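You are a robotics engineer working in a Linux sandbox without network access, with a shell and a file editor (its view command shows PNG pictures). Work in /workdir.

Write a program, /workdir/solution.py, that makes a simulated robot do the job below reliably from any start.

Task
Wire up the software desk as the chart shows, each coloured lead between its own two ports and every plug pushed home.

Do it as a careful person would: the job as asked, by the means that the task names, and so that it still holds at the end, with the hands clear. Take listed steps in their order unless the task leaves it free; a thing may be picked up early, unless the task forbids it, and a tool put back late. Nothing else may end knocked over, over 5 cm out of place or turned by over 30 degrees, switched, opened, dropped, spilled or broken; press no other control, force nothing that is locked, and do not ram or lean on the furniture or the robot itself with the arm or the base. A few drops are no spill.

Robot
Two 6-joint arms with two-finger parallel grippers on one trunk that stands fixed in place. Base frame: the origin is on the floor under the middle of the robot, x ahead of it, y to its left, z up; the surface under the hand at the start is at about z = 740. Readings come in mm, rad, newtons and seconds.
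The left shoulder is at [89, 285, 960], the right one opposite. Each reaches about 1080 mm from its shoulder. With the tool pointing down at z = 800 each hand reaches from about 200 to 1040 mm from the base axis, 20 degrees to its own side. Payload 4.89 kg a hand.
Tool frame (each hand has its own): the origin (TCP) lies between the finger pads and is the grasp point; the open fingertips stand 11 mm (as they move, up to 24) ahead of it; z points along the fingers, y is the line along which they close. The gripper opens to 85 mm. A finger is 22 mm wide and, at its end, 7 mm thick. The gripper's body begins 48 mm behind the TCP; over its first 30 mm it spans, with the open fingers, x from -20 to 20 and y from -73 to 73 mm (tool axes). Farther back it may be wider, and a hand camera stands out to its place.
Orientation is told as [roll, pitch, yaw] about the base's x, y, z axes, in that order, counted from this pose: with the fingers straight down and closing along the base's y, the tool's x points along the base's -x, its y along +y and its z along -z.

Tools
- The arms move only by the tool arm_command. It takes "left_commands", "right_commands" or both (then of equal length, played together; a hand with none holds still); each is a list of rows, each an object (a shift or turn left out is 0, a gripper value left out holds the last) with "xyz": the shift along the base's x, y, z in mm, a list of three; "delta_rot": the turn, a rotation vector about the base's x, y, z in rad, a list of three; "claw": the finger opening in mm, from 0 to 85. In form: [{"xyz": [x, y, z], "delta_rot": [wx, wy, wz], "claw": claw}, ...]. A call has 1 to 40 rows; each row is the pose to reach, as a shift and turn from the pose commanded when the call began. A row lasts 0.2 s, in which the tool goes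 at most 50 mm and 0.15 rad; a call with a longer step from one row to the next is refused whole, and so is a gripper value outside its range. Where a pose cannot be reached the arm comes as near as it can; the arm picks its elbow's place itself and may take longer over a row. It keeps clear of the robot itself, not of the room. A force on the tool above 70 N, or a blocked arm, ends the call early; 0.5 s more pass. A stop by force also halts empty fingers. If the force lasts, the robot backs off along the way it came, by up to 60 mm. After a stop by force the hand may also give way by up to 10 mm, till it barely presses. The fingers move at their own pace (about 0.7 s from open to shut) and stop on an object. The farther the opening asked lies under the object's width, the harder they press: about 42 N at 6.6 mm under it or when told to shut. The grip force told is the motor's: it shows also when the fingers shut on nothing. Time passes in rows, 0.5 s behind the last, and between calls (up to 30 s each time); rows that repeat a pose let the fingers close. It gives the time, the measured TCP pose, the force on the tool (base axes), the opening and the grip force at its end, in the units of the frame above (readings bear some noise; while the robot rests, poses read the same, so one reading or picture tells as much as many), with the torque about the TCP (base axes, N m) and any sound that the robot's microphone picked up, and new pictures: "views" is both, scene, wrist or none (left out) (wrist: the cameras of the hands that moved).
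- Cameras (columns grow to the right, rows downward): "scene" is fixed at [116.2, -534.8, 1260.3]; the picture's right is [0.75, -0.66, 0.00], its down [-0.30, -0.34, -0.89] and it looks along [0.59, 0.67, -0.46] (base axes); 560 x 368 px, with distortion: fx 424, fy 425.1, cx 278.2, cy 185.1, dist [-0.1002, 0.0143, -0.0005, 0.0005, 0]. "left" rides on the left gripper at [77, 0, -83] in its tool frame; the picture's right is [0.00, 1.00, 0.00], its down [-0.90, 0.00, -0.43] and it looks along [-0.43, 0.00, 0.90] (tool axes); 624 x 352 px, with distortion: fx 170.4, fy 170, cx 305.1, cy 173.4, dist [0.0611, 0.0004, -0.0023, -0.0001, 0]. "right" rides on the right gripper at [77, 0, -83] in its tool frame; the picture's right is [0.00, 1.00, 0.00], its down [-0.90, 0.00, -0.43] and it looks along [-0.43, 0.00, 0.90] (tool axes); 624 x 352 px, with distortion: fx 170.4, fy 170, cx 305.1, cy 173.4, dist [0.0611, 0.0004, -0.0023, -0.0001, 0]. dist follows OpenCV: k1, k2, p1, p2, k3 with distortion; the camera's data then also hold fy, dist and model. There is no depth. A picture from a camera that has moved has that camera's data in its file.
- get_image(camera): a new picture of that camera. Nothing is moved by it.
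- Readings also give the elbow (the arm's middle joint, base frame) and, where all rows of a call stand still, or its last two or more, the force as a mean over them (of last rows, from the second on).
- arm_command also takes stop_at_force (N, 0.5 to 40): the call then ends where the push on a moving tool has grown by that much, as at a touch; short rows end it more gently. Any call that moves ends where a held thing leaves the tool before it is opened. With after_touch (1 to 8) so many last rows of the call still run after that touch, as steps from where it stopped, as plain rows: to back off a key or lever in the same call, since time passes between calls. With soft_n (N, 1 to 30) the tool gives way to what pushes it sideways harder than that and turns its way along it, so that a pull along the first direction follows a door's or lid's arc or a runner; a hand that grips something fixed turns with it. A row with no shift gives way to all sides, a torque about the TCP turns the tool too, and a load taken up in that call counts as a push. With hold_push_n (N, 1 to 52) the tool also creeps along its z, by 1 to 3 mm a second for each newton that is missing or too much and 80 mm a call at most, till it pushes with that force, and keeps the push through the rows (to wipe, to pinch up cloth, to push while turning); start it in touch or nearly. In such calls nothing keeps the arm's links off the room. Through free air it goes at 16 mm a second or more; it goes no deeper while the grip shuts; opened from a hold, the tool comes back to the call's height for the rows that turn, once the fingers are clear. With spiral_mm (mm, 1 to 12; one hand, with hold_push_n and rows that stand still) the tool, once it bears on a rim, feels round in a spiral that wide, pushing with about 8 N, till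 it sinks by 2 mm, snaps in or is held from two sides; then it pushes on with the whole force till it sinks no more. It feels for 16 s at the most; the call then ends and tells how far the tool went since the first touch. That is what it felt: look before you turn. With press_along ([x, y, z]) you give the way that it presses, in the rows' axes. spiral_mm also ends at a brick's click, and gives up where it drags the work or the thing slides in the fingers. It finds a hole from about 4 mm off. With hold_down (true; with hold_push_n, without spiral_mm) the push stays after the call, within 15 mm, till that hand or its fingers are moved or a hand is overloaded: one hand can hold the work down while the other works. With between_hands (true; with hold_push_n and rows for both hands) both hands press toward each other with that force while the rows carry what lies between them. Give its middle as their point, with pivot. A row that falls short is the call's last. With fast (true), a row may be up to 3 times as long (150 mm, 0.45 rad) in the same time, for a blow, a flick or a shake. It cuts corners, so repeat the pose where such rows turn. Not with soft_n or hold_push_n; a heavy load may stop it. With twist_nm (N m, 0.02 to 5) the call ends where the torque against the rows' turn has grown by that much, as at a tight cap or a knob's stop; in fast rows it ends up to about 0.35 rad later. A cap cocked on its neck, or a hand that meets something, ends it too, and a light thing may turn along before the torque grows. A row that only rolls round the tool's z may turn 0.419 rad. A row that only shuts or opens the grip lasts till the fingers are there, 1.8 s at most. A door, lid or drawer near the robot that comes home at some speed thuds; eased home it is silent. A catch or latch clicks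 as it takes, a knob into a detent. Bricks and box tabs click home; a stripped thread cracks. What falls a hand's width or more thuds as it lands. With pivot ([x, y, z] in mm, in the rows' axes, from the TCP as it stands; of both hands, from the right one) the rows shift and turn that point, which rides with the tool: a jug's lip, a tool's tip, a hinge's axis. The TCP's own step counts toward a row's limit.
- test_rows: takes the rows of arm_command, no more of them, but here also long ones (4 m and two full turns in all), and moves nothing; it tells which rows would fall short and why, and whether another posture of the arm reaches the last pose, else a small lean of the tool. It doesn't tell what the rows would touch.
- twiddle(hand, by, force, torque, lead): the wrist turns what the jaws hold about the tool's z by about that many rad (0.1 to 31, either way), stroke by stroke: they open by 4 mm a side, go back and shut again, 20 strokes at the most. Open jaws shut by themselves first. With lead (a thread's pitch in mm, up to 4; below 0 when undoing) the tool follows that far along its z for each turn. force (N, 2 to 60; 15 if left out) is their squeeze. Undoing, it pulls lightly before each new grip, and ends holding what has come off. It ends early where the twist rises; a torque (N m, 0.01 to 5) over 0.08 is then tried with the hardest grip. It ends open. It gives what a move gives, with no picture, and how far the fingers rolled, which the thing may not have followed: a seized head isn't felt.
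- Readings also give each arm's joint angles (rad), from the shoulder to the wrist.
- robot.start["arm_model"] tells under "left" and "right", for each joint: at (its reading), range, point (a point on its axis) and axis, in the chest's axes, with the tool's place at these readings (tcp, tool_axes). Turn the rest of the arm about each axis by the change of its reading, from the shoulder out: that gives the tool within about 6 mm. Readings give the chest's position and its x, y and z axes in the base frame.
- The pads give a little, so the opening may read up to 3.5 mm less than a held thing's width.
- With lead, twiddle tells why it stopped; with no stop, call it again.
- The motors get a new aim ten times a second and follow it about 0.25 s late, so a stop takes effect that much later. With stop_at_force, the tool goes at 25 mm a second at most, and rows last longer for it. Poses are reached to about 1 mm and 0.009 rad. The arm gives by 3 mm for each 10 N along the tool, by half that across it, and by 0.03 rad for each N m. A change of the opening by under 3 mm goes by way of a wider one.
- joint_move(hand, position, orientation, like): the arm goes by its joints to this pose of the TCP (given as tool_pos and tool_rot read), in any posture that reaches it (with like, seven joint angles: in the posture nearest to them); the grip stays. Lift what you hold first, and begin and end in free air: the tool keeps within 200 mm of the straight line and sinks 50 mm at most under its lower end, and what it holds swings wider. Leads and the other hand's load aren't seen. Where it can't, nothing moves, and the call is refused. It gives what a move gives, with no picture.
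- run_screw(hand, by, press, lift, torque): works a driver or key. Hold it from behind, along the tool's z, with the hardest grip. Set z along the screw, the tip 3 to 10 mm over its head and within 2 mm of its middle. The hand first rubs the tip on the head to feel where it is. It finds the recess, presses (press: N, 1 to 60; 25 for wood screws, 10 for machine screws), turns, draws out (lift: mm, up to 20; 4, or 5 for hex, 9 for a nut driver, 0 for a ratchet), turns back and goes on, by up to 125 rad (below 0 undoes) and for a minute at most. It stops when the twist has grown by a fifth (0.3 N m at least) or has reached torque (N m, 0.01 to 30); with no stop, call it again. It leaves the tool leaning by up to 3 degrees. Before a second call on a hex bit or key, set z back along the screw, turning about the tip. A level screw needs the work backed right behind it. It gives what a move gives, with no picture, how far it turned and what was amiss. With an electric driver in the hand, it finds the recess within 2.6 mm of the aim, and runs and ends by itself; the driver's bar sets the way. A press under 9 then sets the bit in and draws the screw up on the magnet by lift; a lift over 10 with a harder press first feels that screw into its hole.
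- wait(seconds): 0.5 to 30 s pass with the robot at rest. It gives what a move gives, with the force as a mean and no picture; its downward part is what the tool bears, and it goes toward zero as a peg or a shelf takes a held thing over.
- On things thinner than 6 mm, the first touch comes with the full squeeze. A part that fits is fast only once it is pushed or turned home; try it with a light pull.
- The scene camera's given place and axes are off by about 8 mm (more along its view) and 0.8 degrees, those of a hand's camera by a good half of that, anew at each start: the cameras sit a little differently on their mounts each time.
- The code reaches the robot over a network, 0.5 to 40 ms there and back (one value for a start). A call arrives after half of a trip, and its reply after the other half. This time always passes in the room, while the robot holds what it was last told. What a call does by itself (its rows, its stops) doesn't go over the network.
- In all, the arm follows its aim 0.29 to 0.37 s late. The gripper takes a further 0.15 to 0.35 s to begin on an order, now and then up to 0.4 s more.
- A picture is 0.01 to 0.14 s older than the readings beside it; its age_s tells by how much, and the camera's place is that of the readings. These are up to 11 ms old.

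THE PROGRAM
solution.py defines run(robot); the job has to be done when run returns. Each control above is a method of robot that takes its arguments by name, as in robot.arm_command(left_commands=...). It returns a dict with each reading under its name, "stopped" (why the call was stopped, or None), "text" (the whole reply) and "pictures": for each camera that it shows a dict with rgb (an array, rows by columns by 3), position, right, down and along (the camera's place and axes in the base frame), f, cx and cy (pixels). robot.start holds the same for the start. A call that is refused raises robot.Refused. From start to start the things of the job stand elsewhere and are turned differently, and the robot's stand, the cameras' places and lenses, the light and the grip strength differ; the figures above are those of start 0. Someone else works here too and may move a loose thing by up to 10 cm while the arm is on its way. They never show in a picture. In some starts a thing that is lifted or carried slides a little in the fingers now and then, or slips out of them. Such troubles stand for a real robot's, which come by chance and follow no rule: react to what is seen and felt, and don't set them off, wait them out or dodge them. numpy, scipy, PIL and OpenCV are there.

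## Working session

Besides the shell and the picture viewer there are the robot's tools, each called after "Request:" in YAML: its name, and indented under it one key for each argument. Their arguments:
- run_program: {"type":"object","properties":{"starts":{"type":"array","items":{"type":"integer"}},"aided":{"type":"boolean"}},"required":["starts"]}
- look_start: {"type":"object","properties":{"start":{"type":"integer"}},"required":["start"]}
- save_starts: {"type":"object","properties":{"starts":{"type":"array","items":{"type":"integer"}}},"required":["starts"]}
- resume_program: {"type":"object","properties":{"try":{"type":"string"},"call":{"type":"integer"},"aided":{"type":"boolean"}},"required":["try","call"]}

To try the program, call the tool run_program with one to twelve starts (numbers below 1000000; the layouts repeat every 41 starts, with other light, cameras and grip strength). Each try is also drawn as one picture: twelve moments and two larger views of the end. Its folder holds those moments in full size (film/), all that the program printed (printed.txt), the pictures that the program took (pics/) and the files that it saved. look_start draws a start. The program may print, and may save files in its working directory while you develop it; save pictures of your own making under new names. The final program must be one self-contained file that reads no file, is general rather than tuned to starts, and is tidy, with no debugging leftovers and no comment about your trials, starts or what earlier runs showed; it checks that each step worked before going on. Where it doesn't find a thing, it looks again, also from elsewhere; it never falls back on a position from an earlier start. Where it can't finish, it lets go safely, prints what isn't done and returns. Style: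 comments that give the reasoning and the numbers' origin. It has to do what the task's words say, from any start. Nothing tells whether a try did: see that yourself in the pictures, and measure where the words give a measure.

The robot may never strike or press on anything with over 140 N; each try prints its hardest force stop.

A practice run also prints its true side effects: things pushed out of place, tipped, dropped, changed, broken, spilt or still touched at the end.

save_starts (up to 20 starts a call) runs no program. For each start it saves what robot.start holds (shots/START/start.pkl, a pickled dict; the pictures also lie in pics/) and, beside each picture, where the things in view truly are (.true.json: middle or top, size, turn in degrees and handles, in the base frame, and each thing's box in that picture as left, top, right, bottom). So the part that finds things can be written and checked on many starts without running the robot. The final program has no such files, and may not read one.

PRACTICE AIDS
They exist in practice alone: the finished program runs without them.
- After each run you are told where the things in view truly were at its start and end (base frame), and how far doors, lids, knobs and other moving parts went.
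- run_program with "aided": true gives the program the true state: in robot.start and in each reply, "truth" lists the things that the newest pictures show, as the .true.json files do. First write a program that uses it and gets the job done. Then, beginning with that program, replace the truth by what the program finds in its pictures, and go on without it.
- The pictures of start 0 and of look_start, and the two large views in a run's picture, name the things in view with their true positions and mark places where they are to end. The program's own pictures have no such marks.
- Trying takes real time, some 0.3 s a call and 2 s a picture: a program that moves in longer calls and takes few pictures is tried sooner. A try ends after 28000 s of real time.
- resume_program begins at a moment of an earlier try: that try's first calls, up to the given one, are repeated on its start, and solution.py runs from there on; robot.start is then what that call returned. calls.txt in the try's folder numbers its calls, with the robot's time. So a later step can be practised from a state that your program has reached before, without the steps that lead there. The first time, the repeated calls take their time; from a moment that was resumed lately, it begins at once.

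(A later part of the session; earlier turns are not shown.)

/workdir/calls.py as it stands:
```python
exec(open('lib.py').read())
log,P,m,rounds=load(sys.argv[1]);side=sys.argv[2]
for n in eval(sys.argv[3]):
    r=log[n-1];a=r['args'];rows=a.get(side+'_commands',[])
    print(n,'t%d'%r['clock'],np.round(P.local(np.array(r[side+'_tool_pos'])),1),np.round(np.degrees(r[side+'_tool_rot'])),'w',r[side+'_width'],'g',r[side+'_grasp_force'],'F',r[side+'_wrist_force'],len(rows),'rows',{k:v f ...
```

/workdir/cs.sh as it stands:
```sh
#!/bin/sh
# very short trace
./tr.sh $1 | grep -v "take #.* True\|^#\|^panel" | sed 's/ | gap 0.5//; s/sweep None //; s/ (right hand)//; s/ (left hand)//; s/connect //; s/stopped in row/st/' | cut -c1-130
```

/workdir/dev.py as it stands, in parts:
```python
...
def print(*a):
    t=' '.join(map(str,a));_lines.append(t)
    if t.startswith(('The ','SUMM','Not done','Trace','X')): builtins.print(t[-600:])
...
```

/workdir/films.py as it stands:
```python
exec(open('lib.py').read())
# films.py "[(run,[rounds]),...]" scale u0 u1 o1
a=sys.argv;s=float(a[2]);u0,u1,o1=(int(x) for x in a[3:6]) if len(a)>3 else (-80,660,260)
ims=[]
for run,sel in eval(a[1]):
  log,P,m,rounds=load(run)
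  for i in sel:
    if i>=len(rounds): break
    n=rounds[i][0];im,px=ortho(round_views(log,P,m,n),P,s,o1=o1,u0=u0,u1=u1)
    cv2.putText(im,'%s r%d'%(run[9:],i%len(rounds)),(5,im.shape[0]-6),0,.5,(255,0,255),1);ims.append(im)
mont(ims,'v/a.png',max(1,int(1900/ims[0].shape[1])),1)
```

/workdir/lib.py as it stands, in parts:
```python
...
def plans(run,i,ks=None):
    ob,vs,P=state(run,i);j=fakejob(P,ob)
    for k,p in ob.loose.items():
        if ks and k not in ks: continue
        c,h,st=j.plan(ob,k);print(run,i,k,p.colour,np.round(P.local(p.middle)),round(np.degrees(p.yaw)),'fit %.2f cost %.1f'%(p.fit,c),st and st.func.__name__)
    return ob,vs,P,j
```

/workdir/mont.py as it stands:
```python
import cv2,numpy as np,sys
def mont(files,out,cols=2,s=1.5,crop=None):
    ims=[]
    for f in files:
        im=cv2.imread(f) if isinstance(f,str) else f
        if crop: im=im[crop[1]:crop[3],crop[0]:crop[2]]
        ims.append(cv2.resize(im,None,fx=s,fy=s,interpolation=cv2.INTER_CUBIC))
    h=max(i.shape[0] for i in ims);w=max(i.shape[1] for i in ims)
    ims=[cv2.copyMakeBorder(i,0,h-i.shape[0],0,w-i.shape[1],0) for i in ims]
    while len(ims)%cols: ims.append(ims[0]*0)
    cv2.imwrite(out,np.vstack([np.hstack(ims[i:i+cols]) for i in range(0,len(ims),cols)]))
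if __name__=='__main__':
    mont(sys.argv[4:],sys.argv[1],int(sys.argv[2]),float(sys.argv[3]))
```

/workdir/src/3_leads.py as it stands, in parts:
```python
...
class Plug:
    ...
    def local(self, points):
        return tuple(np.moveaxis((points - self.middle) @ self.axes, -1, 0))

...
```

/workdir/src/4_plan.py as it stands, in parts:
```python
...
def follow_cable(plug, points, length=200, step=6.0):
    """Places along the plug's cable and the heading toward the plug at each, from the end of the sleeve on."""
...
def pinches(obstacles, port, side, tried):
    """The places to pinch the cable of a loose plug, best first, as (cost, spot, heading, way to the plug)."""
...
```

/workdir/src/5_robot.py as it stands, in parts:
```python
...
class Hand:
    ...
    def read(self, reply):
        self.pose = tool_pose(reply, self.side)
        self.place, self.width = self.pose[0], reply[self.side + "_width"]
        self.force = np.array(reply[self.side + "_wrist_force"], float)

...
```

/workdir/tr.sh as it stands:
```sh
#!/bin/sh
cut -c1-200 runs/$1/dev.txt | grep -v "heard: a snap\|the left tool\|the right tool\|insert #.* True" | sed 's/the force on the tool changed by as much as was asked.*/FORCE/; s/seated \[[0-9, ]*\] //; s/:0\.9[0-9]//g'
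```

View /workdir/v/a.png

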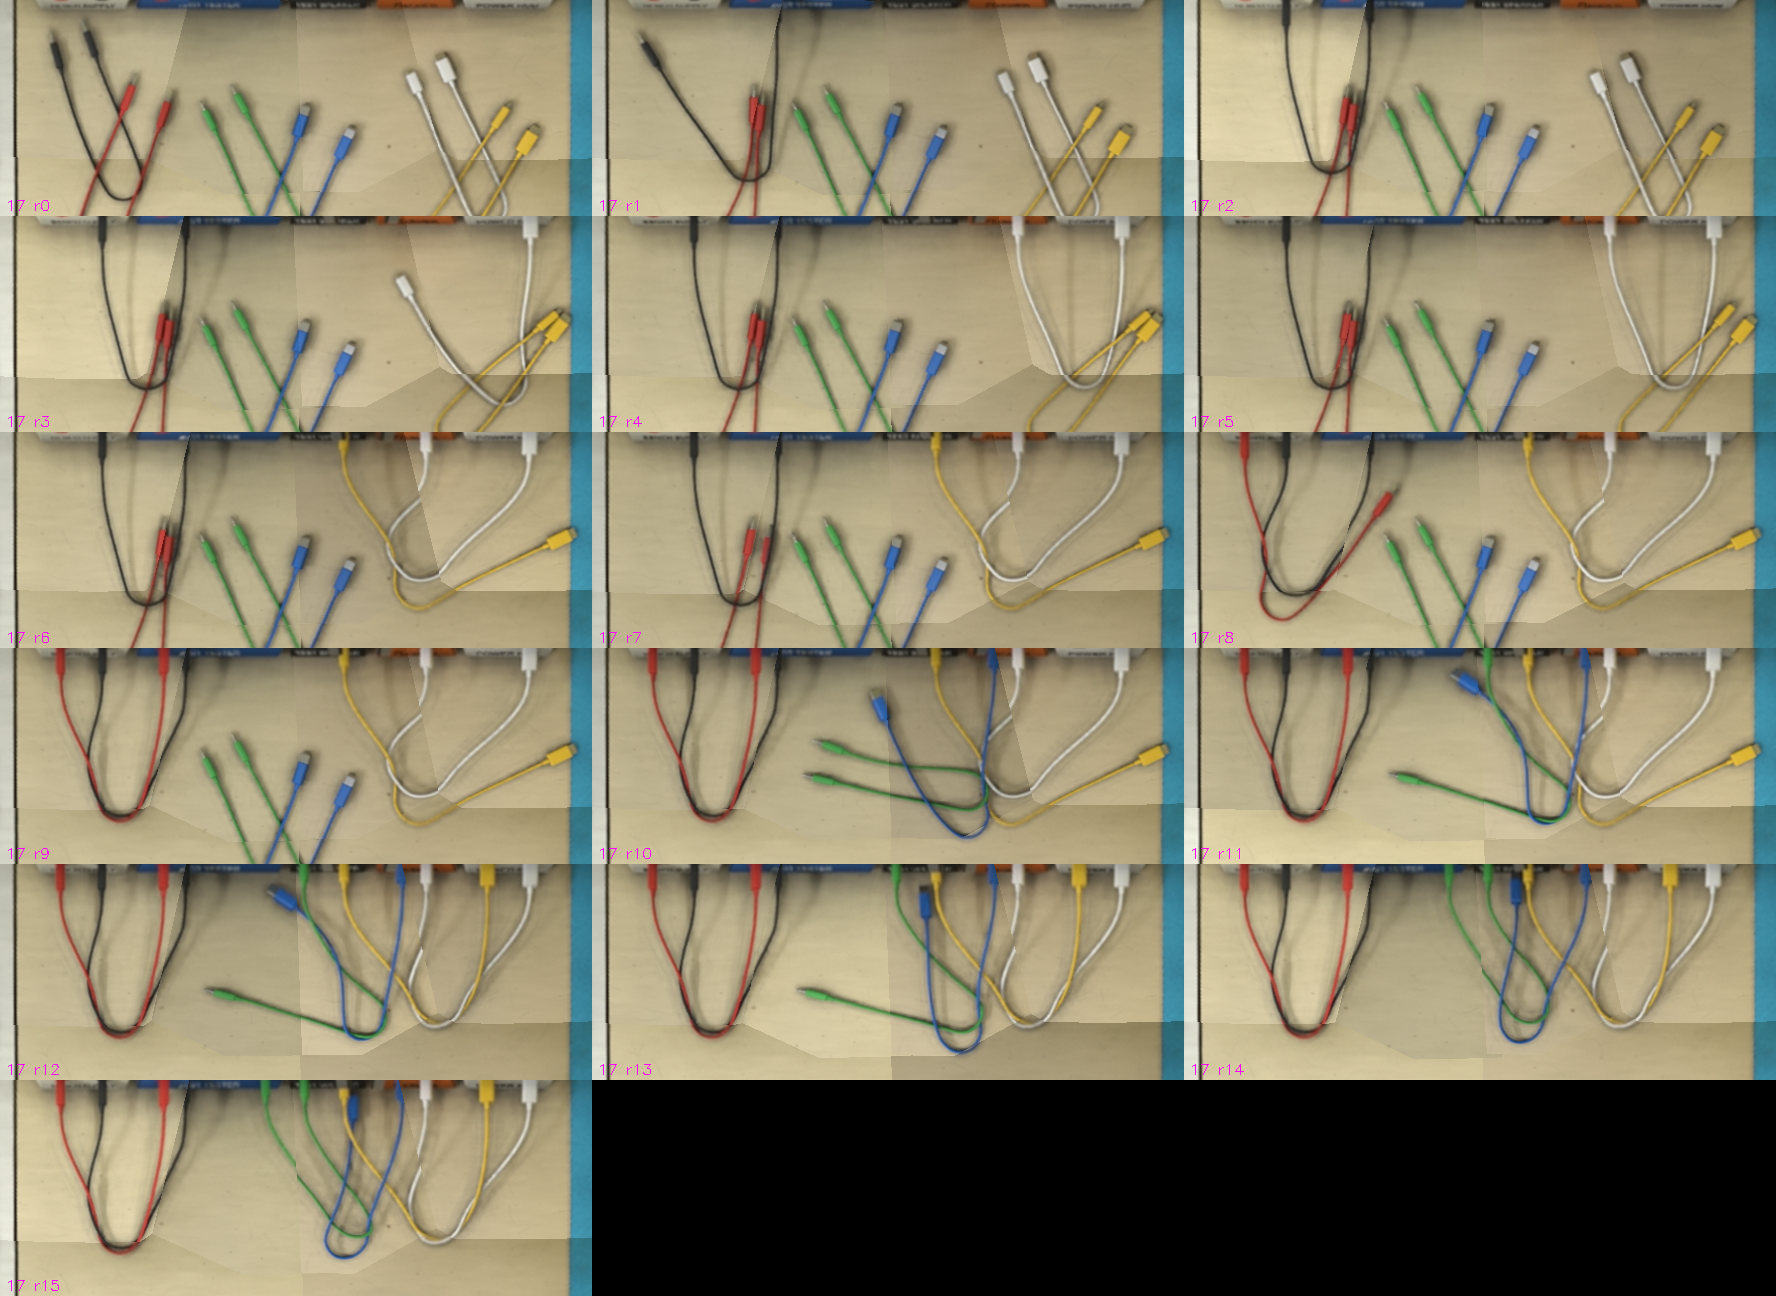

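```bash
cd /workdir && python - <<'EOF'
exec(open('lib.py').read())
for i in (10,11,12,13,14,15):
    ob,vs,P,j=plans('017_start17',i)
    p=ob.loose[4]
    print('   pinches',[(round(c,1),tuple(np.int32(P.local(s))[:2]),round(l)) for c,s,y,l in pinches(ob,4,'right',[])][:8], 'trail',len(follow_cable(p,ob.cables['blue'])))
EOF
python t10.py "[('017_start17',i,[4]) for i in (10,11,12,13,14,15)]"; python calls.py 017_start17 right "range(215,262)" | cut -c1-170
```

```text
017_start17 10 4 blue [281.  67.   6.] 24 fit 0.94 cost 15.6 connect
017_start17 10 5 green [210. 154.   4.] 77 fit 0.93 cost 1.2 connect
017_start17 10 6 green [222. 114.   4.] 70 fit 0.94 cost 1.2 connect
017_start17 10 10 yellow [618. 124.   4.] -64 fit 0.93 cost 7.1 connect
   pinches [(np.float64(5.0), (np.int32(409), np.int32(211)), 222), (np.float64(7.6), (np.int32(324), np.int32(159)), 102), (np.float64(10.1), (np.int32(405), np.int32(216)), 216), (np.float64(12.3), (np.int32(327), np.int32(164)), 108), (np.float64(15.9), (np.int32(295), np.int32(99)), 36), (np.float64(16.7), (np.int32(297), np.int32(105)), 42), (np.float64(16.9), (np.int32(321), np.int32(153)), 96), (np.float64(17.0), (np.int32(300), np.int32(110)), 48)] trail 33
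017_start17 11 4 blue [276.  36.   6.] 55 fit 0.93 cost 15.2 tow
017_start17 11 5 green [202. 153.   4.] 75 fit 0.92 cost 1.2 connect
017_start17 11 10 yellow [618. 124.   4.] -65 fit 0.94 cost 5.3 connect
   pinches [(np.float64(3.0), (np.int32(349), np.int32(158)), 150), (np.float64(3.1), (np.int32(349), np.int32(164)), 156), (np.float64(3.2), (np.int32(349), np.int32(170)), 162), (np.float64(3.4), (np.int32(349), np.int32(176)), 168), (np.float64(6.6), (np.int32(349), np.int32(152)), 144), (np.float64(7.3), (np.int32(350), np.int32(182)), 174), (np.float64(10.6), (np.int32(341), np.int32(111)), 102), (np.float64(14.1), (np.int32(348), np.int32(146)), 138)] trail 32
017_start17 12 4 blue [276.  36.   6.] 54 fit 0.93 cost 15.9 tow
017_start17 12 5 green [201. 153.   4.] 76 fit 0.93 cost 1.2 connect
   pinches [(np.float64(3.0), (np.int32(348), np.int32(158)), 150), (np.float64(3.1), (np.int32(349), np.int32(164)), 156), (np.float64(3.2), (np.int32(349), np.int32(170)), 162), (np.float64(3.7), (np.int32(349), np.int32(176)), 168), (np.float64(5.5), (np.int32(348), np.int32(152)), 144), (np.float64(8.9), (np.int32(341), np.int32(111)), 102), (np.float64(9.9), (np.int32(347), np.int32(146)), 138), (np.float64(13.3), (np.int32(338), np.int32(106)), 96)] trail 32
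017_start17 13 4 blue [337.  43.   8.] 5 fit 0.85 cost 11.1 tow
017_start17 13 5 green [201. 153.   4.] 75 fit 0.92 cost 1.2 connect
   pinches [(np.float64(1.8), (np.int32(340), np.int32(132)), 90), (np.float64(1.9), (np.int32(341), np.int32(138)), 96), (np.float64(2.0), (np.int32(342), np.int32(144)), 102), (np.float64(2.2), (np.int32(342), np.int32(150)), 108), (np.float64(2.3), (np.int32(343), np.int32(156)), 114), (np.float64(2.4), (np.int32(344), np.int32(162)), 120), (np.float64(2.5), (np.int32(344), np.int32(168)), 126), (np.float64(4.1), (np.int32(360), np.int32(213)), 174)] trail 33
017_start17 14 4 blue [335.  25.   7.] 3 fit 0.85 cost 17.0 tow
   pinches [(np.float64(1.9), (np.int32(326), np.int32(119)), 96), (np.float64(2.3), (np.int32(325), np.int32(125)), 102), (np.float64(3.1), (np.int32(323), np.int32(131)), 108), (np.float64(3.6), (np.int32(319), np.int32(196)), 174), (np.float64(3.7), (np.int32(322), np.int32(201)), 180), (np.float64(3.9), (np.int32(317), np.int32(190)), 168), (np.float64(4.0), (np.int32(331), np.int32(208)), 192), (np.float64(4.0), (np.int32(326), np.int32(205)), 186)] trail 33
017_start17 15 4 blue [360.  26.   6.] -1 fit 0.88 cost 100.0 None
   pinches [(np.float64(3.6), (np.int32(329), np.int32(195)), 174), (np.float64(3.7), (np.int32(332), np.int32(201)), 180), (np.float64(4.0), (np.int32(341), np.int32(208)), 192), (np.float64(4.1), (np.int32(347), np.int32(210)), 198), (np.float64(4.3), (np.int32(353), np.int32(210)), 204), (np.float64(4.6), (np.int32(364), np.int32(206)), 216), (np.float64(4.9), (np.int32(336), np.int32(205)), 186), (np.float64(4.9), (np.int32(369), np.int32(202)), 222)] trail 31
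017_start17 10 4 [281.  67.   6.] 24 fit 0.94 back 19.5 tilt 10 gap 4.4 0 20 None cost 15.6 0.4s
017_start17 11 4 [276.  36.   6.] 55 fit 0.93 back 16.5 tilt 0 gap 0.5 0 24 None cost 100.0 0.4s
017_start17 12 4 [276.  36.   6.] 54 fit 0.93 back 16.5 tilt 0 gap 0.5 0 24 None cost 100.0 0.4s
017_start17 13 4 [337.  43.   8.] 5 fit 0.85 back 28.5 tilt 21 gap 0.5 0 20 None cost 20.4 1.0s
017_start17 14 4 [335.  25.   7.] 3 fit 0.85 back 16.5 tilt 0 gap 0.5 0 24 None cost 100.0 0.9s
017_start17 15 4 [360.  26.   6.] -1 fit 0.88 back 16.5 tilt 0 gap 0.5 0 24 None cost 100.0 0.4s
215 t752 [616.4 124.6  25.5] [ -0.   0. -65.] w 16.2 g 29.7 F [0.3, 0.6, -0.1] 3 rows {} [0.0]  []
216 t756 [617.5 123.2  81.5] [ -0.   0. -65.] w 16.2 g 29.3 F [-0.6, 0.3, 0.1] 5 rows {'stop_at_force': 5.0} []  []
217 t763 [529.8  42.8  81.8] [ 0.  0. -0.] w 16.2 g 29.5 F [0.4, -0.3, 0.9] 14 rows {'stop_at_force': 5.0} []  []
218 t766 [529.4  30.9  53.3] [-0.  0. -0.] w 16.2 g 30.4 F [-0.6, -0.4, 1.0] 3 rows {'stop_at_force': 5.0} []  []
219 t767 [530.4  30.1  53.4] [-0.  0. -0.] w 16.2 g 29.8 F [0.5, 0.1, 0.0] 2 rows {'stop_at_force': 5.0} []  []
220 t771 [530.1  14.8  54.2] [-0.  3.  0.] w 16.2 g 29.8 F [-2.2, 0.0, -0.5] 3 rows {'hold_push_n': 20.0, 'spiral_mm': 4, 'press_along': [0.9999998875191358, -0.000474301
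221 t773 [530.1  14.8  54.1] [-0.  3.  0.] w 23.7 g 0.0 F [-0.2, 0.6, 0.4] 3 rows {} [24.2]  []
222 t777 [530.   11.8 155. ] [0. 0. 0.] w 23.7 g 0.0 F [-0.5, -0.4, 0.9] 8 rows {'stop_at_force': 5.0} []  []
223 t781 [441.7 201.5 171.5] [-0.  0.  0.] w 23.7 g 0.0 F [0.0, 0.7, 0.3] 13 rows {'views': 'wrist'} []  []
224 t783 [369.9  73.7 171.6] [0. 0. 0.] w 23.7 g 0.1 F [-0.3, -1.6, -0.2] 7 rows {'views': 'wrist'} []  []
225 t785 [537.4  33.3 172.5] [0. 0. 0.] w 23.7 g 0.1 F [0.3, -0.9, 0.5] 6 rows {'views': 'wrist'} []  []
226 t797 [348.5 159.7 153.5] [-0. -0.  4.] w 10.5 g 0.1 F [0.5, -0.3, 0.2] 16 rows {} [11.0]  []
227 t799 [349.3 158.8  74.6] [-0. -0.  4.] w 10.5 g 0.0 F [-1.1, -0.1, 0.8] 5 rows {'views': 'wrist'} []  []
228 t801 [349.3 157.4  38.7] [0. 0. 4.] w 10.5 g 0.1 F [-0.5, 0.5, -0.2] 9 rows {'stop_at_force': 5.0} []  []
229 t802 [349.  159.2  38.7] [0. 0. 4.] w 10.5 g 0.0 F [-1.1, 0.0, -0.7] 2 rows {'stop_at_force': 5.0} []  []
230 t804 [349.2 159.4  25.1] [0. 0. 4.] w 10.5 g 0.0 F [0.0, 0.0, 0.1] 7 rows {'stop_at_force': 5.0} []  []
231 t806 [349.2 159.4  25.1] [0. 0. 4.] w 2.5 g 29.9 F [1.4, -0.3, 0.0] 3 rows {} [0.0]  []
232 t809 [354.4 214.8  31.2] [ 0. -0. 23.] w 2.5 g 30.1 F [-0.3, -0.7, -0.2] 5 rows {'stop_at_force': 5.0} []  []
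233 t811 [354.4 214.9  31.2] [ 0. -0. 23.] w 10.5 g 0.1 F [0.2, 0.1, 0.5] 3 rows {} [10.5]  []
234 t817 [353.  214.4 154.6] [ 0. -0. 23.] w 10.5 g 0.1 F [-0.7, -0.4, -0.4] 10 rows {'stop_at_force': 5.0} []  []
235 t820 [440.  201.5 171.5] [0. 0. 0.] w 10.5 g 0.0 F [-0.4, 0.1, 0.7] 13 rows {'views': 'wrist'} []  []
236 t822 [370.2  74.3 170.6] [0. 0. 0.] w 10.5 g 0.1 F [0.6, 0.8, 0.7] 7 rows {'views': 'wrist'} []  []
237 t825 [539.9  32.4 171.6] [-0.  0. -0.] w 10.5 g 0.1 F [-0.4, 0.0, -0.2] 6 rows {'views': 'wrist'} []  []
238 t838 [221.5 159.5 155.4] [ -0. -15.  75.] w 19.2 g 0.0 F [0.6, 0.3, -0.2] 16 rows {} [19.0]  []
239 t840 [221.9 157.6  75.3] [ -0. -15.  75.] w 19.2 g 0.0 F [-0.5, 0.9, 0.7] 6 rows {'views': 'wrist'} []  []
240 t843 [213.5 156.7  40.2] [ -0. -15.  75.] w 19.2 g 0.0 F [-0.8, -0.1, 0.0] 9 rows {'stop_at_force': 5.0} []  []
241 t845 [210.7 154.9  27.3] [ -0. -15.  75.] w 19.2 g 0.1 F [0.6, 0.3, 0.3] 7 rows {'stop_at_force': 5.0} []  []
242 t846 [210.7 154.9  27.3] [ -0. -15.  75.] w 9.5 g 29.9 F [-1.0, 0.2, 0.1] 3 rows {} [0.0]  []
243 t850 [225.8 158.8  81.4] [ -0. -15.  75.] w 9.5 g 29.2 F [-0.7, 0.6, -1.2] 5 rows {'stop_at_force': 5.0} []  []
244 t857 [246.4  55.5  83.4] [  0. -15.   0.] w 9.5 g 29.5 F [0.3, -0.5, -0.5] 15 rows {'stop_at_force': 5.0} []  []
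245 t859 [245.4  41.5  55.2] [  0. -15.   0.] w 9.5 g 29.8 F [0.4, 0.4, 0.4] 3 rows {'stop_at_force': 5.0} []  []
246 t860 [246.2  40.8  55.2] [  0. -15.   0.] w 9.5 g 30.3 F [-0.9, 0.1, -0.7] 2 rows {'stop_at_force': 5.0} []  []
247 t866 [245.9  20.   55.6] [-1. -9. -0.] w 9.1 g 29.8 F [-1.9, -0.1, -0.9] 3 rows {'hold_push_n': 20.0, 'spiral_mm': 4, 'press_along': [0.9999998875191358, -0.000474301
248 t868 [245.9  20.   55.6] [-1. -9. -0.] w 16.8 g 0.1 F [0.0, 0.0, 0.1] 3 rows {} [17.1]  []
249 t872 [244.5  26.1 154.1] [-0.  0. -0.] w 16.8 g 0.1 F [-1.3, -0.5, 0.3] 9 rows {'stop_at_force': 5.0} []  []
250 t876 [439.1 203.8 171.1] [ 0.  0. -0.] w 16.8 g 0.2 F [0.7, 0.2, 0.5] 13 rows {'views': 'wrist'} []  []
251 t878 [370.1  72.6 172.5] [ 0.  0. -0.] w 16.8 g 0.1 F [-0.5, -0.3, -0.3] 7 rows {'views': 'wrist'} []  []
252 t880 [542.6  32.6 172.6] [ 0.  0. -0.] w 16.8 g 0.0 F [-0.3, 0.8, -0.1] 6 rows {'views': 'wrist'} []  []
253 t892 [325.5 120.6 155. ] [  0.   0. -14.] w 11.1 g 0.1 F [0.3, -0.6, 0.9] 16 rows {} [11.0]  []
254 t894 [326.9 120.1  74.3] [  0.   0. -14.] w 11.1 g 0.0 F [-0.5, -0.2, 0.3] 6 rows {'views': 'wrist'} []  []
255 t897 [326.5 119.3  39. ] [ -0.   0. -14.] w 11.1 g 0.0 F [-0.5, -0.4, -0.3] 9 rows {'stop_at_force': 5.0} []  []
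256 t899 [327.2 119.1  24.4] [  0.   0. -14.] w 11.1 g 0.1 F [0.1, 0.6, 0.2] 7 rows {'stop_at_force': 5.0} []  []
257 t900 [327.2 119.1  24.4] [  0.  -0. -14.] w 2.0 g 29.8 F [0.4, 0.8, -0.3] 3 rows {} [0.0]  []
258 t905 [383.8 160.9  32.9] [ 0. -1. 13.] w 2.0 g 29.7 F [3.0, 1.1, 0.3] 8 rows {'stop_at_force': 5.0} [] stopped in row 6 (right hand): the force on the to []
259 t907 [383.8 160.7  32.6] [-0. -1. 13.] w 10.1 g 0.1 F [2.7, 1.7, 0.3] 3 rows {} [10.0]  []
260 t910 [383.8 160.1  82. ] [ 0. -1. 13.] w 10.1 g 0.0 F [3.9, 3.4, -0.4] 11 rows {'stop_at_force': 5.0} [] stopped in row 6 (right hand): the force on the to []
261 t911 [371.8 147.3  81.7] [-0. -0. 13.] w 10.1 g 0.1 F [-0.5, 0.1, 0.4] 6 rows {'stop_at_force': 5.0} []  []
```

View /workdir/v/a.png

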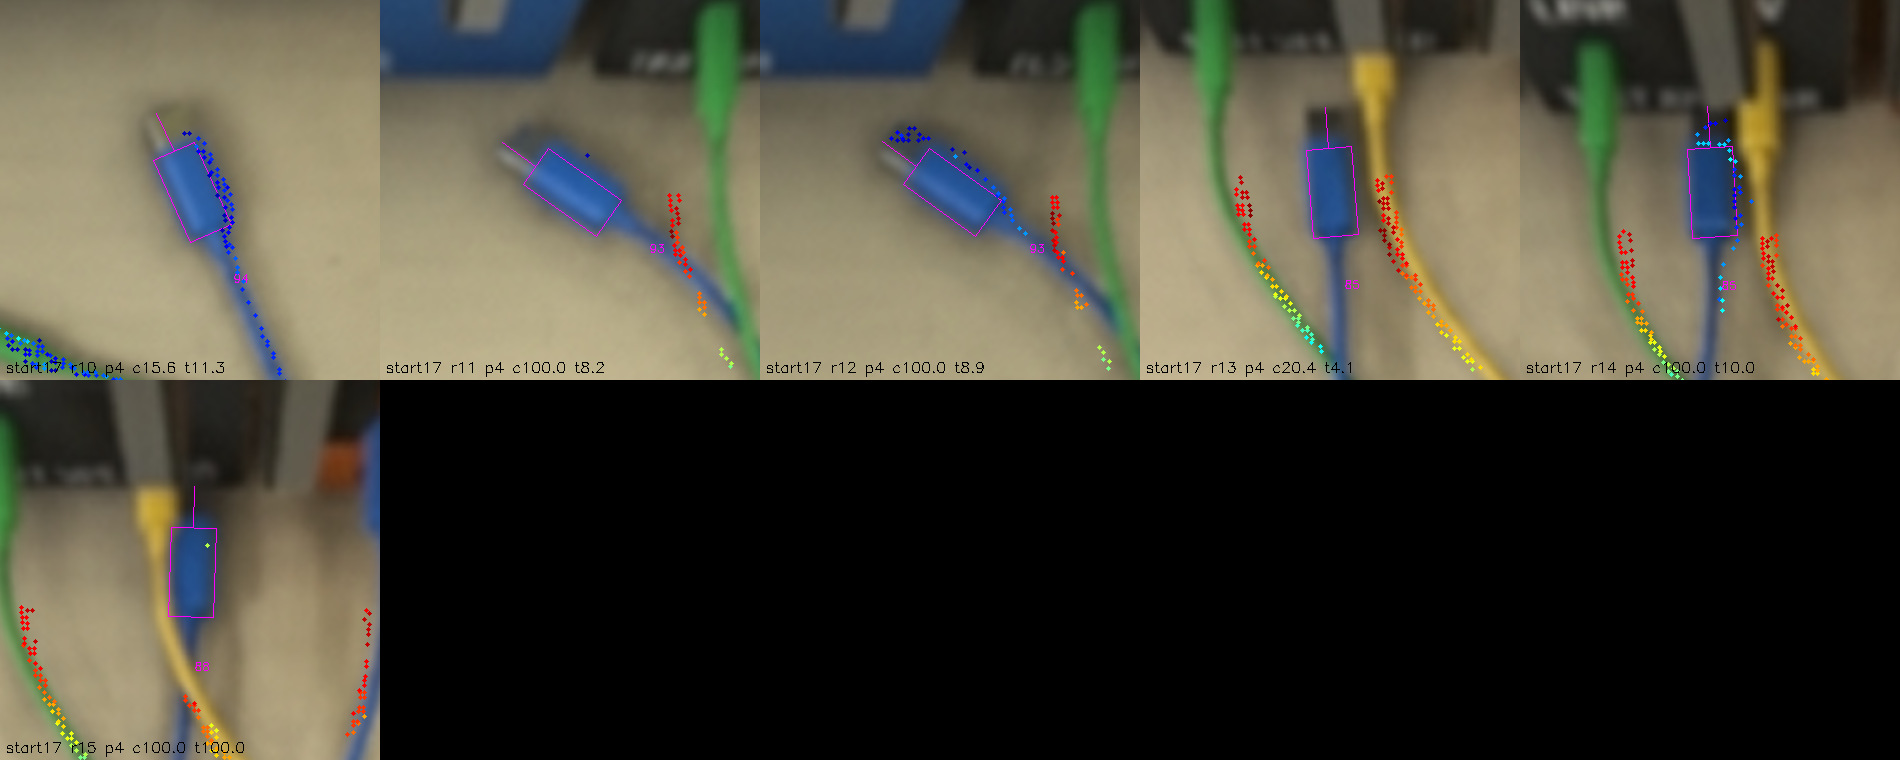

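```bash
cd /workdir && for s in 11 18 15 10; do echo "== $s"; ./cs.sh 017_start$s | grep -v "cost [012]\.[0-9]$" | head -70; done; python films.py "[('017_start3',range(7,17))]" 1.3 130 480 260
```

```text
== 11
     #113 st 9: FORCE
     #119 st 9: FORCE
     #125 st 9: FORCE
  PART 3 (-6,131,24) None
  9 white right (421,127,5) yaw 55 back 16.5 tilt 15 sw 0 open 22 cost 5.1
  TOW 3 (83,238,24) (184,211,31) None
     #216 st 10: FORCE
     #222 st 10: FORCE
     #228 st 9: FORCE
  PART 3 (33,174,24) None
     #241 st 9: FORCE
     #247 st 10: FORCE
     #253 st 14: FORCE
  PART 3 (30,173,24) None
  3 black left (27,152,5) yaw 66 back 16.5 tilt 10 sw 0 open 16 cost 7.4
    insert #278 False past home [-22.1   0.    0.6] w 9.9
The black plug for tester -: it did not snap home.
All twelve plugs are home.
SUMMARY seated 12 tries {3: 6} tows 4 pops 0 clock 1066 real 1859 cpu 286
== 18
  9 white right (451,100,3) yaw 28 back 16.5 tilt 0 sw 0 open 18 cost 6.8
  8 blue right (349,132,6) yaw 22 | gap 4.4 back 16.5 tilt 10 sw 0 open 24 cost 6.2
     #166 st 10: FORCE
     #173 st 9: FORCE
     #180 st 10: FORCE
  PART 3 (-4,109,24) None
  3 black left (11,105,5) yaw 18 sweep [  7. -21.] back 22.5 tilt 10 sw 0 open 20 cost 9.5
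     #197 st 4: FORCE
The black plug for tester -: the fingers closed on 0.1 mm.
     #210 st 10: FORCE
     #216 st 10: FORCE
     #222 st 10: FORCE
  PART 3 (-17,113,24) None
  3 black left (2,105,5) yaw 17 sweep [-4. 11.] back 16.5 tilt 10 sw 0 open 20 cost 9.1
    insert #252 False past home [-21.6   0.2   0.3] w 10.0
The black plug for tester -: it did not snap home.
  TOW 4 (408,229,24) (508,200,31) None
  TOW 4 (395,197,24) (445,260,31) None
All twelve plugs are home.
SUMMARY seated 12 tries {3: 5, 4: 3} tows 4 pops 0 clock 1135 real 1912 cpu 283
== 15
  11 white right (463,159,4) yaw 10 back 28.5 tilt 10 sw 0 open 22 cost 7.6
The white plug for hub 2: it no longer lay where it was seen.
  TOW 3 (67,102,24) (59,182,31) None
     #153 st 8: FORCE
     #159 st 9: FORCE
     #165 st 10: FORCE
  PART 4 (327,87,24) None
     #180 st 5: FORCE
The blue plug for tester SERVICE: its lead caught on the way.
  TOW 11 (470,194,24) (548,178,31) None
  4 blue left (285,115,9) yaw 22 DIP12| gap 4.4 sweep [12. -0.] back 19.5 tilt 15 sw 0 open 24 cost 15.2
  TOW 9 (498,196,24) (574,220,31) None
All twelve plugs are home.
SUMMARY seated 12 tries {3: 2, 4: 3, 9: 2, 11: 3} tows 4 pops 0 clock 1148 real 2002 cpu 392
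== 10
  10 yellow right (548,44,4) yaw -33 back 19.5 tilt 10 sw 0 open 26 cost 3.4
  2 red left (157,96,5) yaw -22 back 19.5 tilt 10 sw 0 open 20 cost 5.4
     #152 st 7: FORCE
  4 blue left (308,84,6) yaw 26 | gap 4.4 sweep [-2. 22.] back 16.5 tilt 10 sw 0 open 24 cost 14.8
  11 white right (453,119,4) yaw 11 back 19.5 tilt 15 sw 0 open 22 cost 11.3
     #196 st 7: FORCE
     #198 st 3: FORCE
    take #198 False off [-0.8 -0.5  6.3] w 17.8 F [-0.2, 0.7, 0.5]
The white plug for hub 2: something was in the fingers' way.
  TOW 11 (473,200,24) (550,178,31) None
  TOW 11 (511,148,24) (588,169,31) None
  9 white right (445,135,3) yaw 58 back 16.5 tilt 10 sw 0 open 22 cost 7.7
All twelve plugs are home.
SUMMARY seated 12 tries {11: 4} tows 2 pops 0 clock 1007 real 1869 cpu 349
```

View /workdir/v/a.png

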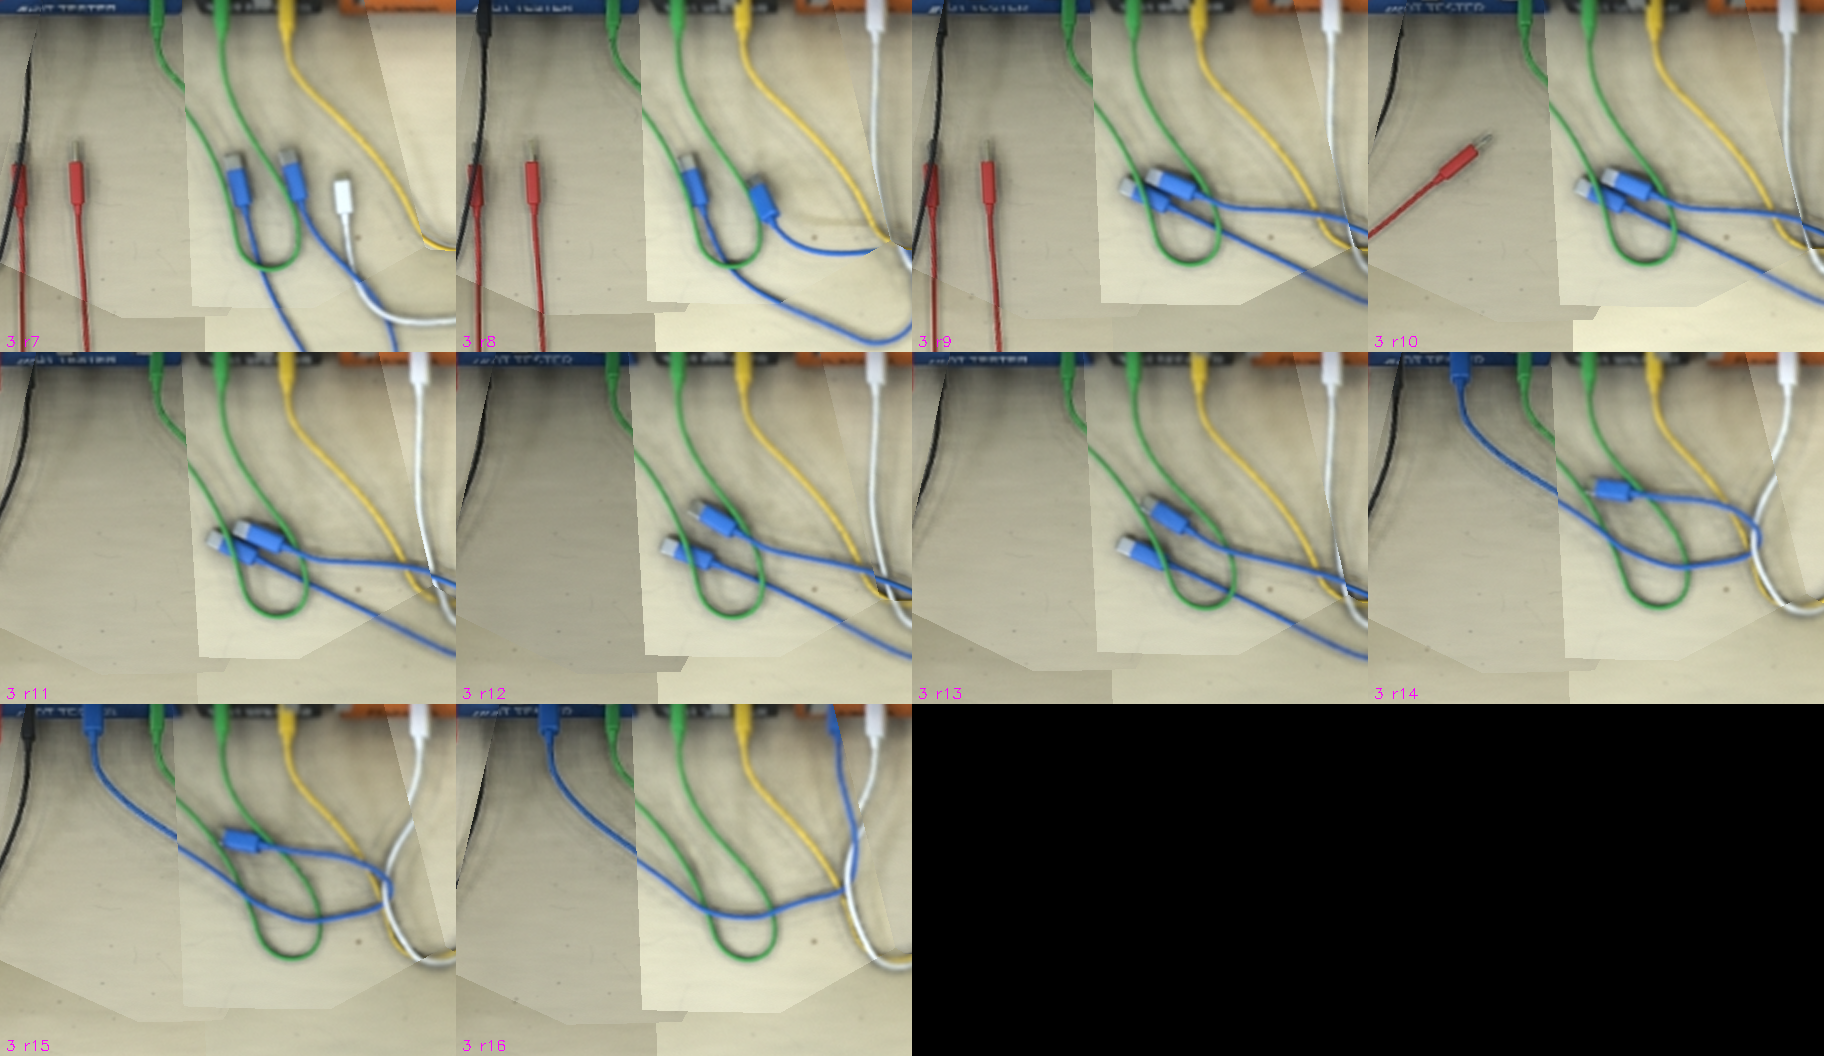

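```bash
cd /workdir && python calls.py 017_start3 right "range(163,184)" | cut -c1-120; python calls.py 017_start11 left "range(262,280)" | cut -c1-130;  python calls.py 017_start18 left "range(232,254)" | cut -c1-130; grep -A3 "#27[0-8] " runs/017_start11/dev.txt | cut -c1-300; python films.py "[('017_start11',[5,6,7,10,11,12,13,14,15]),('017_start18',[8,9,10,11,12,13])]" 1.5 -80 160 260
```

```text
163 t615 [371.5 158.5  44.3] [ -0. -15.  28.] w 23.6 g 0.1 F [0.5, 0.3, -0.1] 9 rows {'stop_at_force': 5.0} []  []
164 t616 [371.4 157.3  44.3] [  0. -15.  28.] w 23.6 g 0.0 F [0.1, -0.4, 0.4] 2 rows {'stop_at_force': 5.0} []  []
165 t618 [369.7 154.7  30.9] [  0. -15.  28.] w 23.6 g 0.0 F [-0.3, -0.5, 0.3] 7 rows {'stop_at_force': 5.0} []  []
166 t620 [369.7 154.7  30.9] [  0. -15.  28.] w 14.9 g 43.7 F [0.9, 0.1, -0.1] 3 rows {} [0.0]  []
167 t623 [381.2 173.8  65.1] [  0. -15.  28.] w 14.9 g 43.3 F [0.2, 0.4, -0.3] 4 rows {'stop_at_force': 5.0} []  []
168 t630 [417.9  58.5  63.4] [  0. -52.   0.] w 14.9 g 44.4 F [-1.5, 0.0, -0.1] 12 rows {'stop_at_force': 5.0} []  []
169 t633 [417.2  49.8  35.3] [  0. -51.   0.] w 14.9 g 43.7 F [-4.0, -0.4, -0.9] 3 rows {'stop_at_force': 5.0} []  []
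170 t634 [417.1  50.   35.2] [  0. -51.   0.] w 14.9 g 43.9 F [-1.1, 0.1, -0.5] 2 rows {'stop_at_force': 5.0} [] stopped
171 t635 [417.   50.   35.5] [  0. -51.   0.] w 14.9 g 43.3 F [-1.2, 0.5, -0.7] 2 rows {'stop_at_force': 5.0} [] stopped
172 t636 [416.8  49.9  35.6] [  0. -51.   0.] w 14.9 g 44.5 F [-1.9, 1.2, 0.0] 2 rows {'stop_at_force': 5.0} [] stopped 
173 t653 [416.4  49.2  35.4] [ -1. -52.   1.] w 14.9 g 43.8 F [-7.7, -1.6, 2.0] 3 rows {'hold_push_n': 20.0, 'spiral_mm'
174 t654 [416.3  49.1  35.4] [  1. -51.  -1.] w 14.9 g 43.6 F [-11.3, -0.3, -0.2] 3 rows {} []  []
175 t655 [416.4  49.4  35.7] [  0. -51.   0.] w 14.9 g 43.9 F [-3.0, -0.7, 0.4] 2 rows {'stop_at_force': 5.0} [] stopped
176 t656 [416.3  49.5  35.9] [  0. -51.   0.] w 14.9 g 43.5 F [-1.1, -0.3, 0.1] 2 rows {'stop_at_force': 5.0} [] stopped
177 t658 [416.4  49.5  36.1] [  0. -51.   0.] w 14.9 g 43.9 F [0.0, -0.5, 0.1] 2 rows {'stop_at_force': 5.0} [] stopped 
178 t675 [416.5  49.6  42.1] [  0. -51.   0.] w 14.9 g 43.8 F [-7.6, 2.9, -0.7] 3 rows {'hold_push_n': 20.0, 'spiral_mm'
179 t676 [417.5  49.3  39.5] [ -0. -52.   0.] w 14.9 g 44.0 F [-13.0, 1.6, 2.7] 4 rows {} []  []
180 t678 [418.9  56.2  65.4] [ -0. -52.   0.] w 14.9 g 44.5 F [-0.1, -0.3, 0.5] 5 rows {} []  []
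181 t683 [395.8 151.9  66.4] [  0. -15.  28.] w 14.9 g 43.8 F [-0.1, -0.6, -0.4] 8 rows {'stop_at_force': 10.0} []  []
182 t686 [396.1 154.   34.9] [  0. -15.  28.] w 14.9 g 43.7 F [-0.2, -0.5, 0.8] 10 rows {'stop_at_force': 5.0} [] stoppe
183 t687 [396.  154.   34.9] [  0. -15.  28.] w 23.1 g 0.0 F [-0.6, 0.3, -0.4] 3 rows {} [22.9]  []
262 t896 [ 38.2 156.6 155.1] [ -0. -10.  66.] w 15.9 g 0.2 F [-0.9, -0.2, -0.4] 12 rows {} [16.0]  []
263 t898 [ 39.6 156.8  74.6] [  0. -10.  66.] w 15.9 g 0.1 F [-0.4, -0.3, -0.2] 5 rows {'views': 'wrist'} []  []
264 t901 [ 34.7 156.6  40. ] [  0. -10.  66.] w 15.9 g 0.0 F [-1.2, -0.3, 0.2] 9 rows {'stop_at_force': 5.0} []  []
265 t902 [ 34.3 155.5  40. ] [  0. -10.  66.] w 15.9 g 0.1 F [-0.1, -0.4, -0.4] 2 rows {'stop_at_force': 5.0} []  []
266 t904 [ 31.6 153.9  28.4] [  0. -10.  66.] w 15.9 g 0.0 F [-1.3, -0.5, 5.2] 7 rows {'stop_at_force': 5.0} []  []
267 t905 [ 31.4 153.5  28.3] [ -0. -10.  66.] w 11.9 g 0.7 F [0.5, -0.1, 3.8] 3 rows {} [12.0]  []
268 t907 [ 31.4 153.5  28.4] [ -0. -10.  66.] w 11.9 g 0.8 F [1.7, -0.5, 4.6] 2 rows {'stop_at_force': 5.0} []  []
269 t908 [ 31.1 153.5  28.4] [ -0. -10.  66.] w 9.9 g 42.9 F [2.9, 1.0, 3.4] 3 rows {} [0.0]  []
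270 t911 [ 39.3 158.2  83.4] [ -0. -10.  66.] w 9.9 g 42.6 F [-0.8, 0.4, 0.2] 5 rows {'stop_at_force': 5.0} []  []
271 t921 [157.3  51.7  83.5] [  0. -10.  -0.] w 9.9 g 43.6 F [-0.1, -0.4, -0.1] 15 rows {'stop_at_force': 5.0} []  []
272 t923 [157.3  40.5  55.4] [  0. -10.  -0.] w 9.9 g 42.4 F [0.6, -0.6, -0.2] 3 rows {'stop_at_force': 5.0} []  []
273 t924 [157.3  40.6  55.4] [  0. -10.  -0.] w 9.9 g 43.0 F [-0.6, -0.4, -0.9] 2 rows {'stop_at_force': 5.0} []  []
274 t925 [158.4  40.4  55.5] [  0. -10.  -0.] w 9.9 g 42.8 F [1.3, 0.4, 0.8] 2 rows {'stop_at_force': 5.0} []  []
275 t929 [158.3  26.2  56.7] [-0. -9. -0.] w 9.9 g 42.7 F [-2.4, -0.4, 0.8] 3 rows {'hold_push_n': 20.0, 'spiral_mm': 4, 'press_al
276 t931 [157.9  40.7  55.7] [ 0. -9. -0.] w 9.9 g 42.8 F [0.6, -0.2, 0.5] 5 rows {} []  []
277 t935 [158.3  25.6  58.1] [-0. -6.  0.] w 9.9 g 42.8 F [-3.1, -0.7, 0.1] 3 rows {'hold_push_n': 20.0, 'spiral_mm': 9, 'press_al
278 t937 [158.  41.  56.] [  0. -10.   0.] w 9.9 g 42.8 F [-0.3, -0.2, -0.3] 6 rows {} []  []
279 t939 [158.2  52.7  83.5] [  0. -10.   0.] w 9.9 g 42.9 F [1.1, 0.2, 0.8] 5 rows {} []  []
232 t795 [  6.  117.5  77.3] [  0. -10.  18.] w 20.0 g 0.2 F [-1.3, -0.7, -0.2] 6 rows {'views': 'wrist'} []  []
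233 t796 [ -9.9 109.8  69.9] [-0. -0. 21.] w 0.0 g 32.3 F [0.1, -0.9, 0.3] 3 rows {} [0.0]  []
234 t799 [-11.1 111.1  35.2] [ 0.  0. 20.] w 0.0 g 31.7 F [-0.5, 0.7, 1.0] 10 rows {'stop_at_force': 5.0} []  []
235 t800 [-10.  109.4  34.1] [ 0.  0. 20.] w 0.0 g 32.7 F [-0.2, -0.1, 0.6] 2 rows {'stop_at_force': 5.0} []  []
236 t801 [ -9.9 109.3  35.3] [ 0.  0. 20.] w 0.0 g 32.1 F [0.2, 0.0, 0.0] 2 rows {'stop_at_force': 5.0} []  []
237 t803 [  2.2 105.6  34.9] [ 0.  0. 20.] w 0.0 g 32.2 F [-0.6, -0.5, 0.9] 6 rows {'stop_at_force': 5.0} []  []
238 t804 [  1.4 106.5  34.8] [ 0.  0. 20.] w 0.0 g 32.2 F [0.3, 0.2, 0.6] 2 rows {'stop_at_force': 5.0} []  []
239 t806 [  1.4 106.5  34.9] [ 0.  0. 20.] w 19.9 g 0.0 F [0.0, -0.4, 0.3] 3 rows {} [20.0]  []
240 t808 [  3.1 109.5  26.2] [ -0. -10.  20.] w 19.9 g 0.0 F [1.1, 0.9, -0.4] 5 rows {'stop_at_force': 5.0} []  []
241 t809 [  3.1 109.5  26.2] [ -0. -10.  20.] w 10.0 g 40.0 F [-0.4, -0.3, 0.0] 3 rows {} [0.0]  []
242 t813 [  4.7 117.9  79.5] [ -0. -10.  20.] w 10.0 g 39.7 F [0.3, 0.7, -0.7] 5 rows {'stop_at_force': 5.0} []  []
243 t821 [158.7  53.9  82.4] [  0. -10.   0.] w 10.0 g 39.6 F [0.7, 0.1, 0.6] 9 rows {'stop_at_force': 5.0} []  []
244 t823 [158.2  42.3  51.9] [  0. -10.   0.] w 10.0 g 40.2 F [-0.8, -0.4, 0.1] 3 rows {'stop_at_force': 5.0} []  []
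245 t824 [157.7  42.8  52.8] [  0. -10.   0.] w 10.0 g 40.1 F [-0.3, -0.7, -0.6] 2 rows {'stop_at_force': 5.0} []  []
246 t825 [157.6  42.9  54.3] [  0. -10.   0.] w 10.0 g 39.7 F [0.3, 0.0, 0.2] 2 rows {'stop_at_force': 5.0} []  []
247 t826 [158.1  42.2  53.2] [  0. -10.   0.] w 10.0 g 39.9 F [-0.5, -0.1, -0.4] 2 rows {'stop_at_force': 5.0} []  []
248 t840 [157.1  22.3  55.4] [-1. -7. -1.] w 10.0 g 39.6 F [-1.0, -1.0, 0.0] 3 rows {'hold_push_n': 20.0, 'spiral_mm': 4, 'press_a
249 t842 [158.7  42.4  53.4] [ -0. -10.  -0.] w 10.0 g 39.7 F [-0.2, 0.9, 0.5] 7 rows {} []  []
250 t843 [157.6  41.8  53.2] [ -0. -10.  -0.] w 10.0 g 39.9 F [0.2, 0.9, -0.2] 2 rows {'stop_at_force': 5.0} []  []
251 t851 [157.9  20.5  55.3] [ 0. -6. -0.] w 10.0 g 39.9 F [-1.7, -0.8, 0.1] 3 rows {'hold_push_n': 20.0, 'spiral_mm': 9, 'press_a
252 t853 [157.9  41.9  53.5] [  0. -10.  -0.] w 10.0 g 39.6 F [0.5, 0.4, -0.1] 7 rows {} []  []
253 t855 [158.8  53.6  80.7] [  0. -10.  -0.] w 10.0 g 40.0 F [0.1, 0.2, -0.4] 5 rows {} []  []
     #275 the left tool went since the first touch: [5.9, 0.3, 0.5] | stopped in row 3 (left hand): sank
     #277 the left tool went since the first touch: [6.8, 0.0, 1.6] | stopped in row 3 (left hand): sank
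    insert #278 False past home [-22.1   0.    0.6] w 9.9
The black plug for tester -: it did not snap home.
#286 r15 t=962 seated [0, 2, 4, 5, 6, 7, 8, 9, 10, 11] loose 1:0.91 3:0.84
  connect 3 black left (62,83,7) yaw 43 DIP6| gap 0.5 sweep None back 19.5 tilt 21 sw 0 open 20 cost 0.4
```

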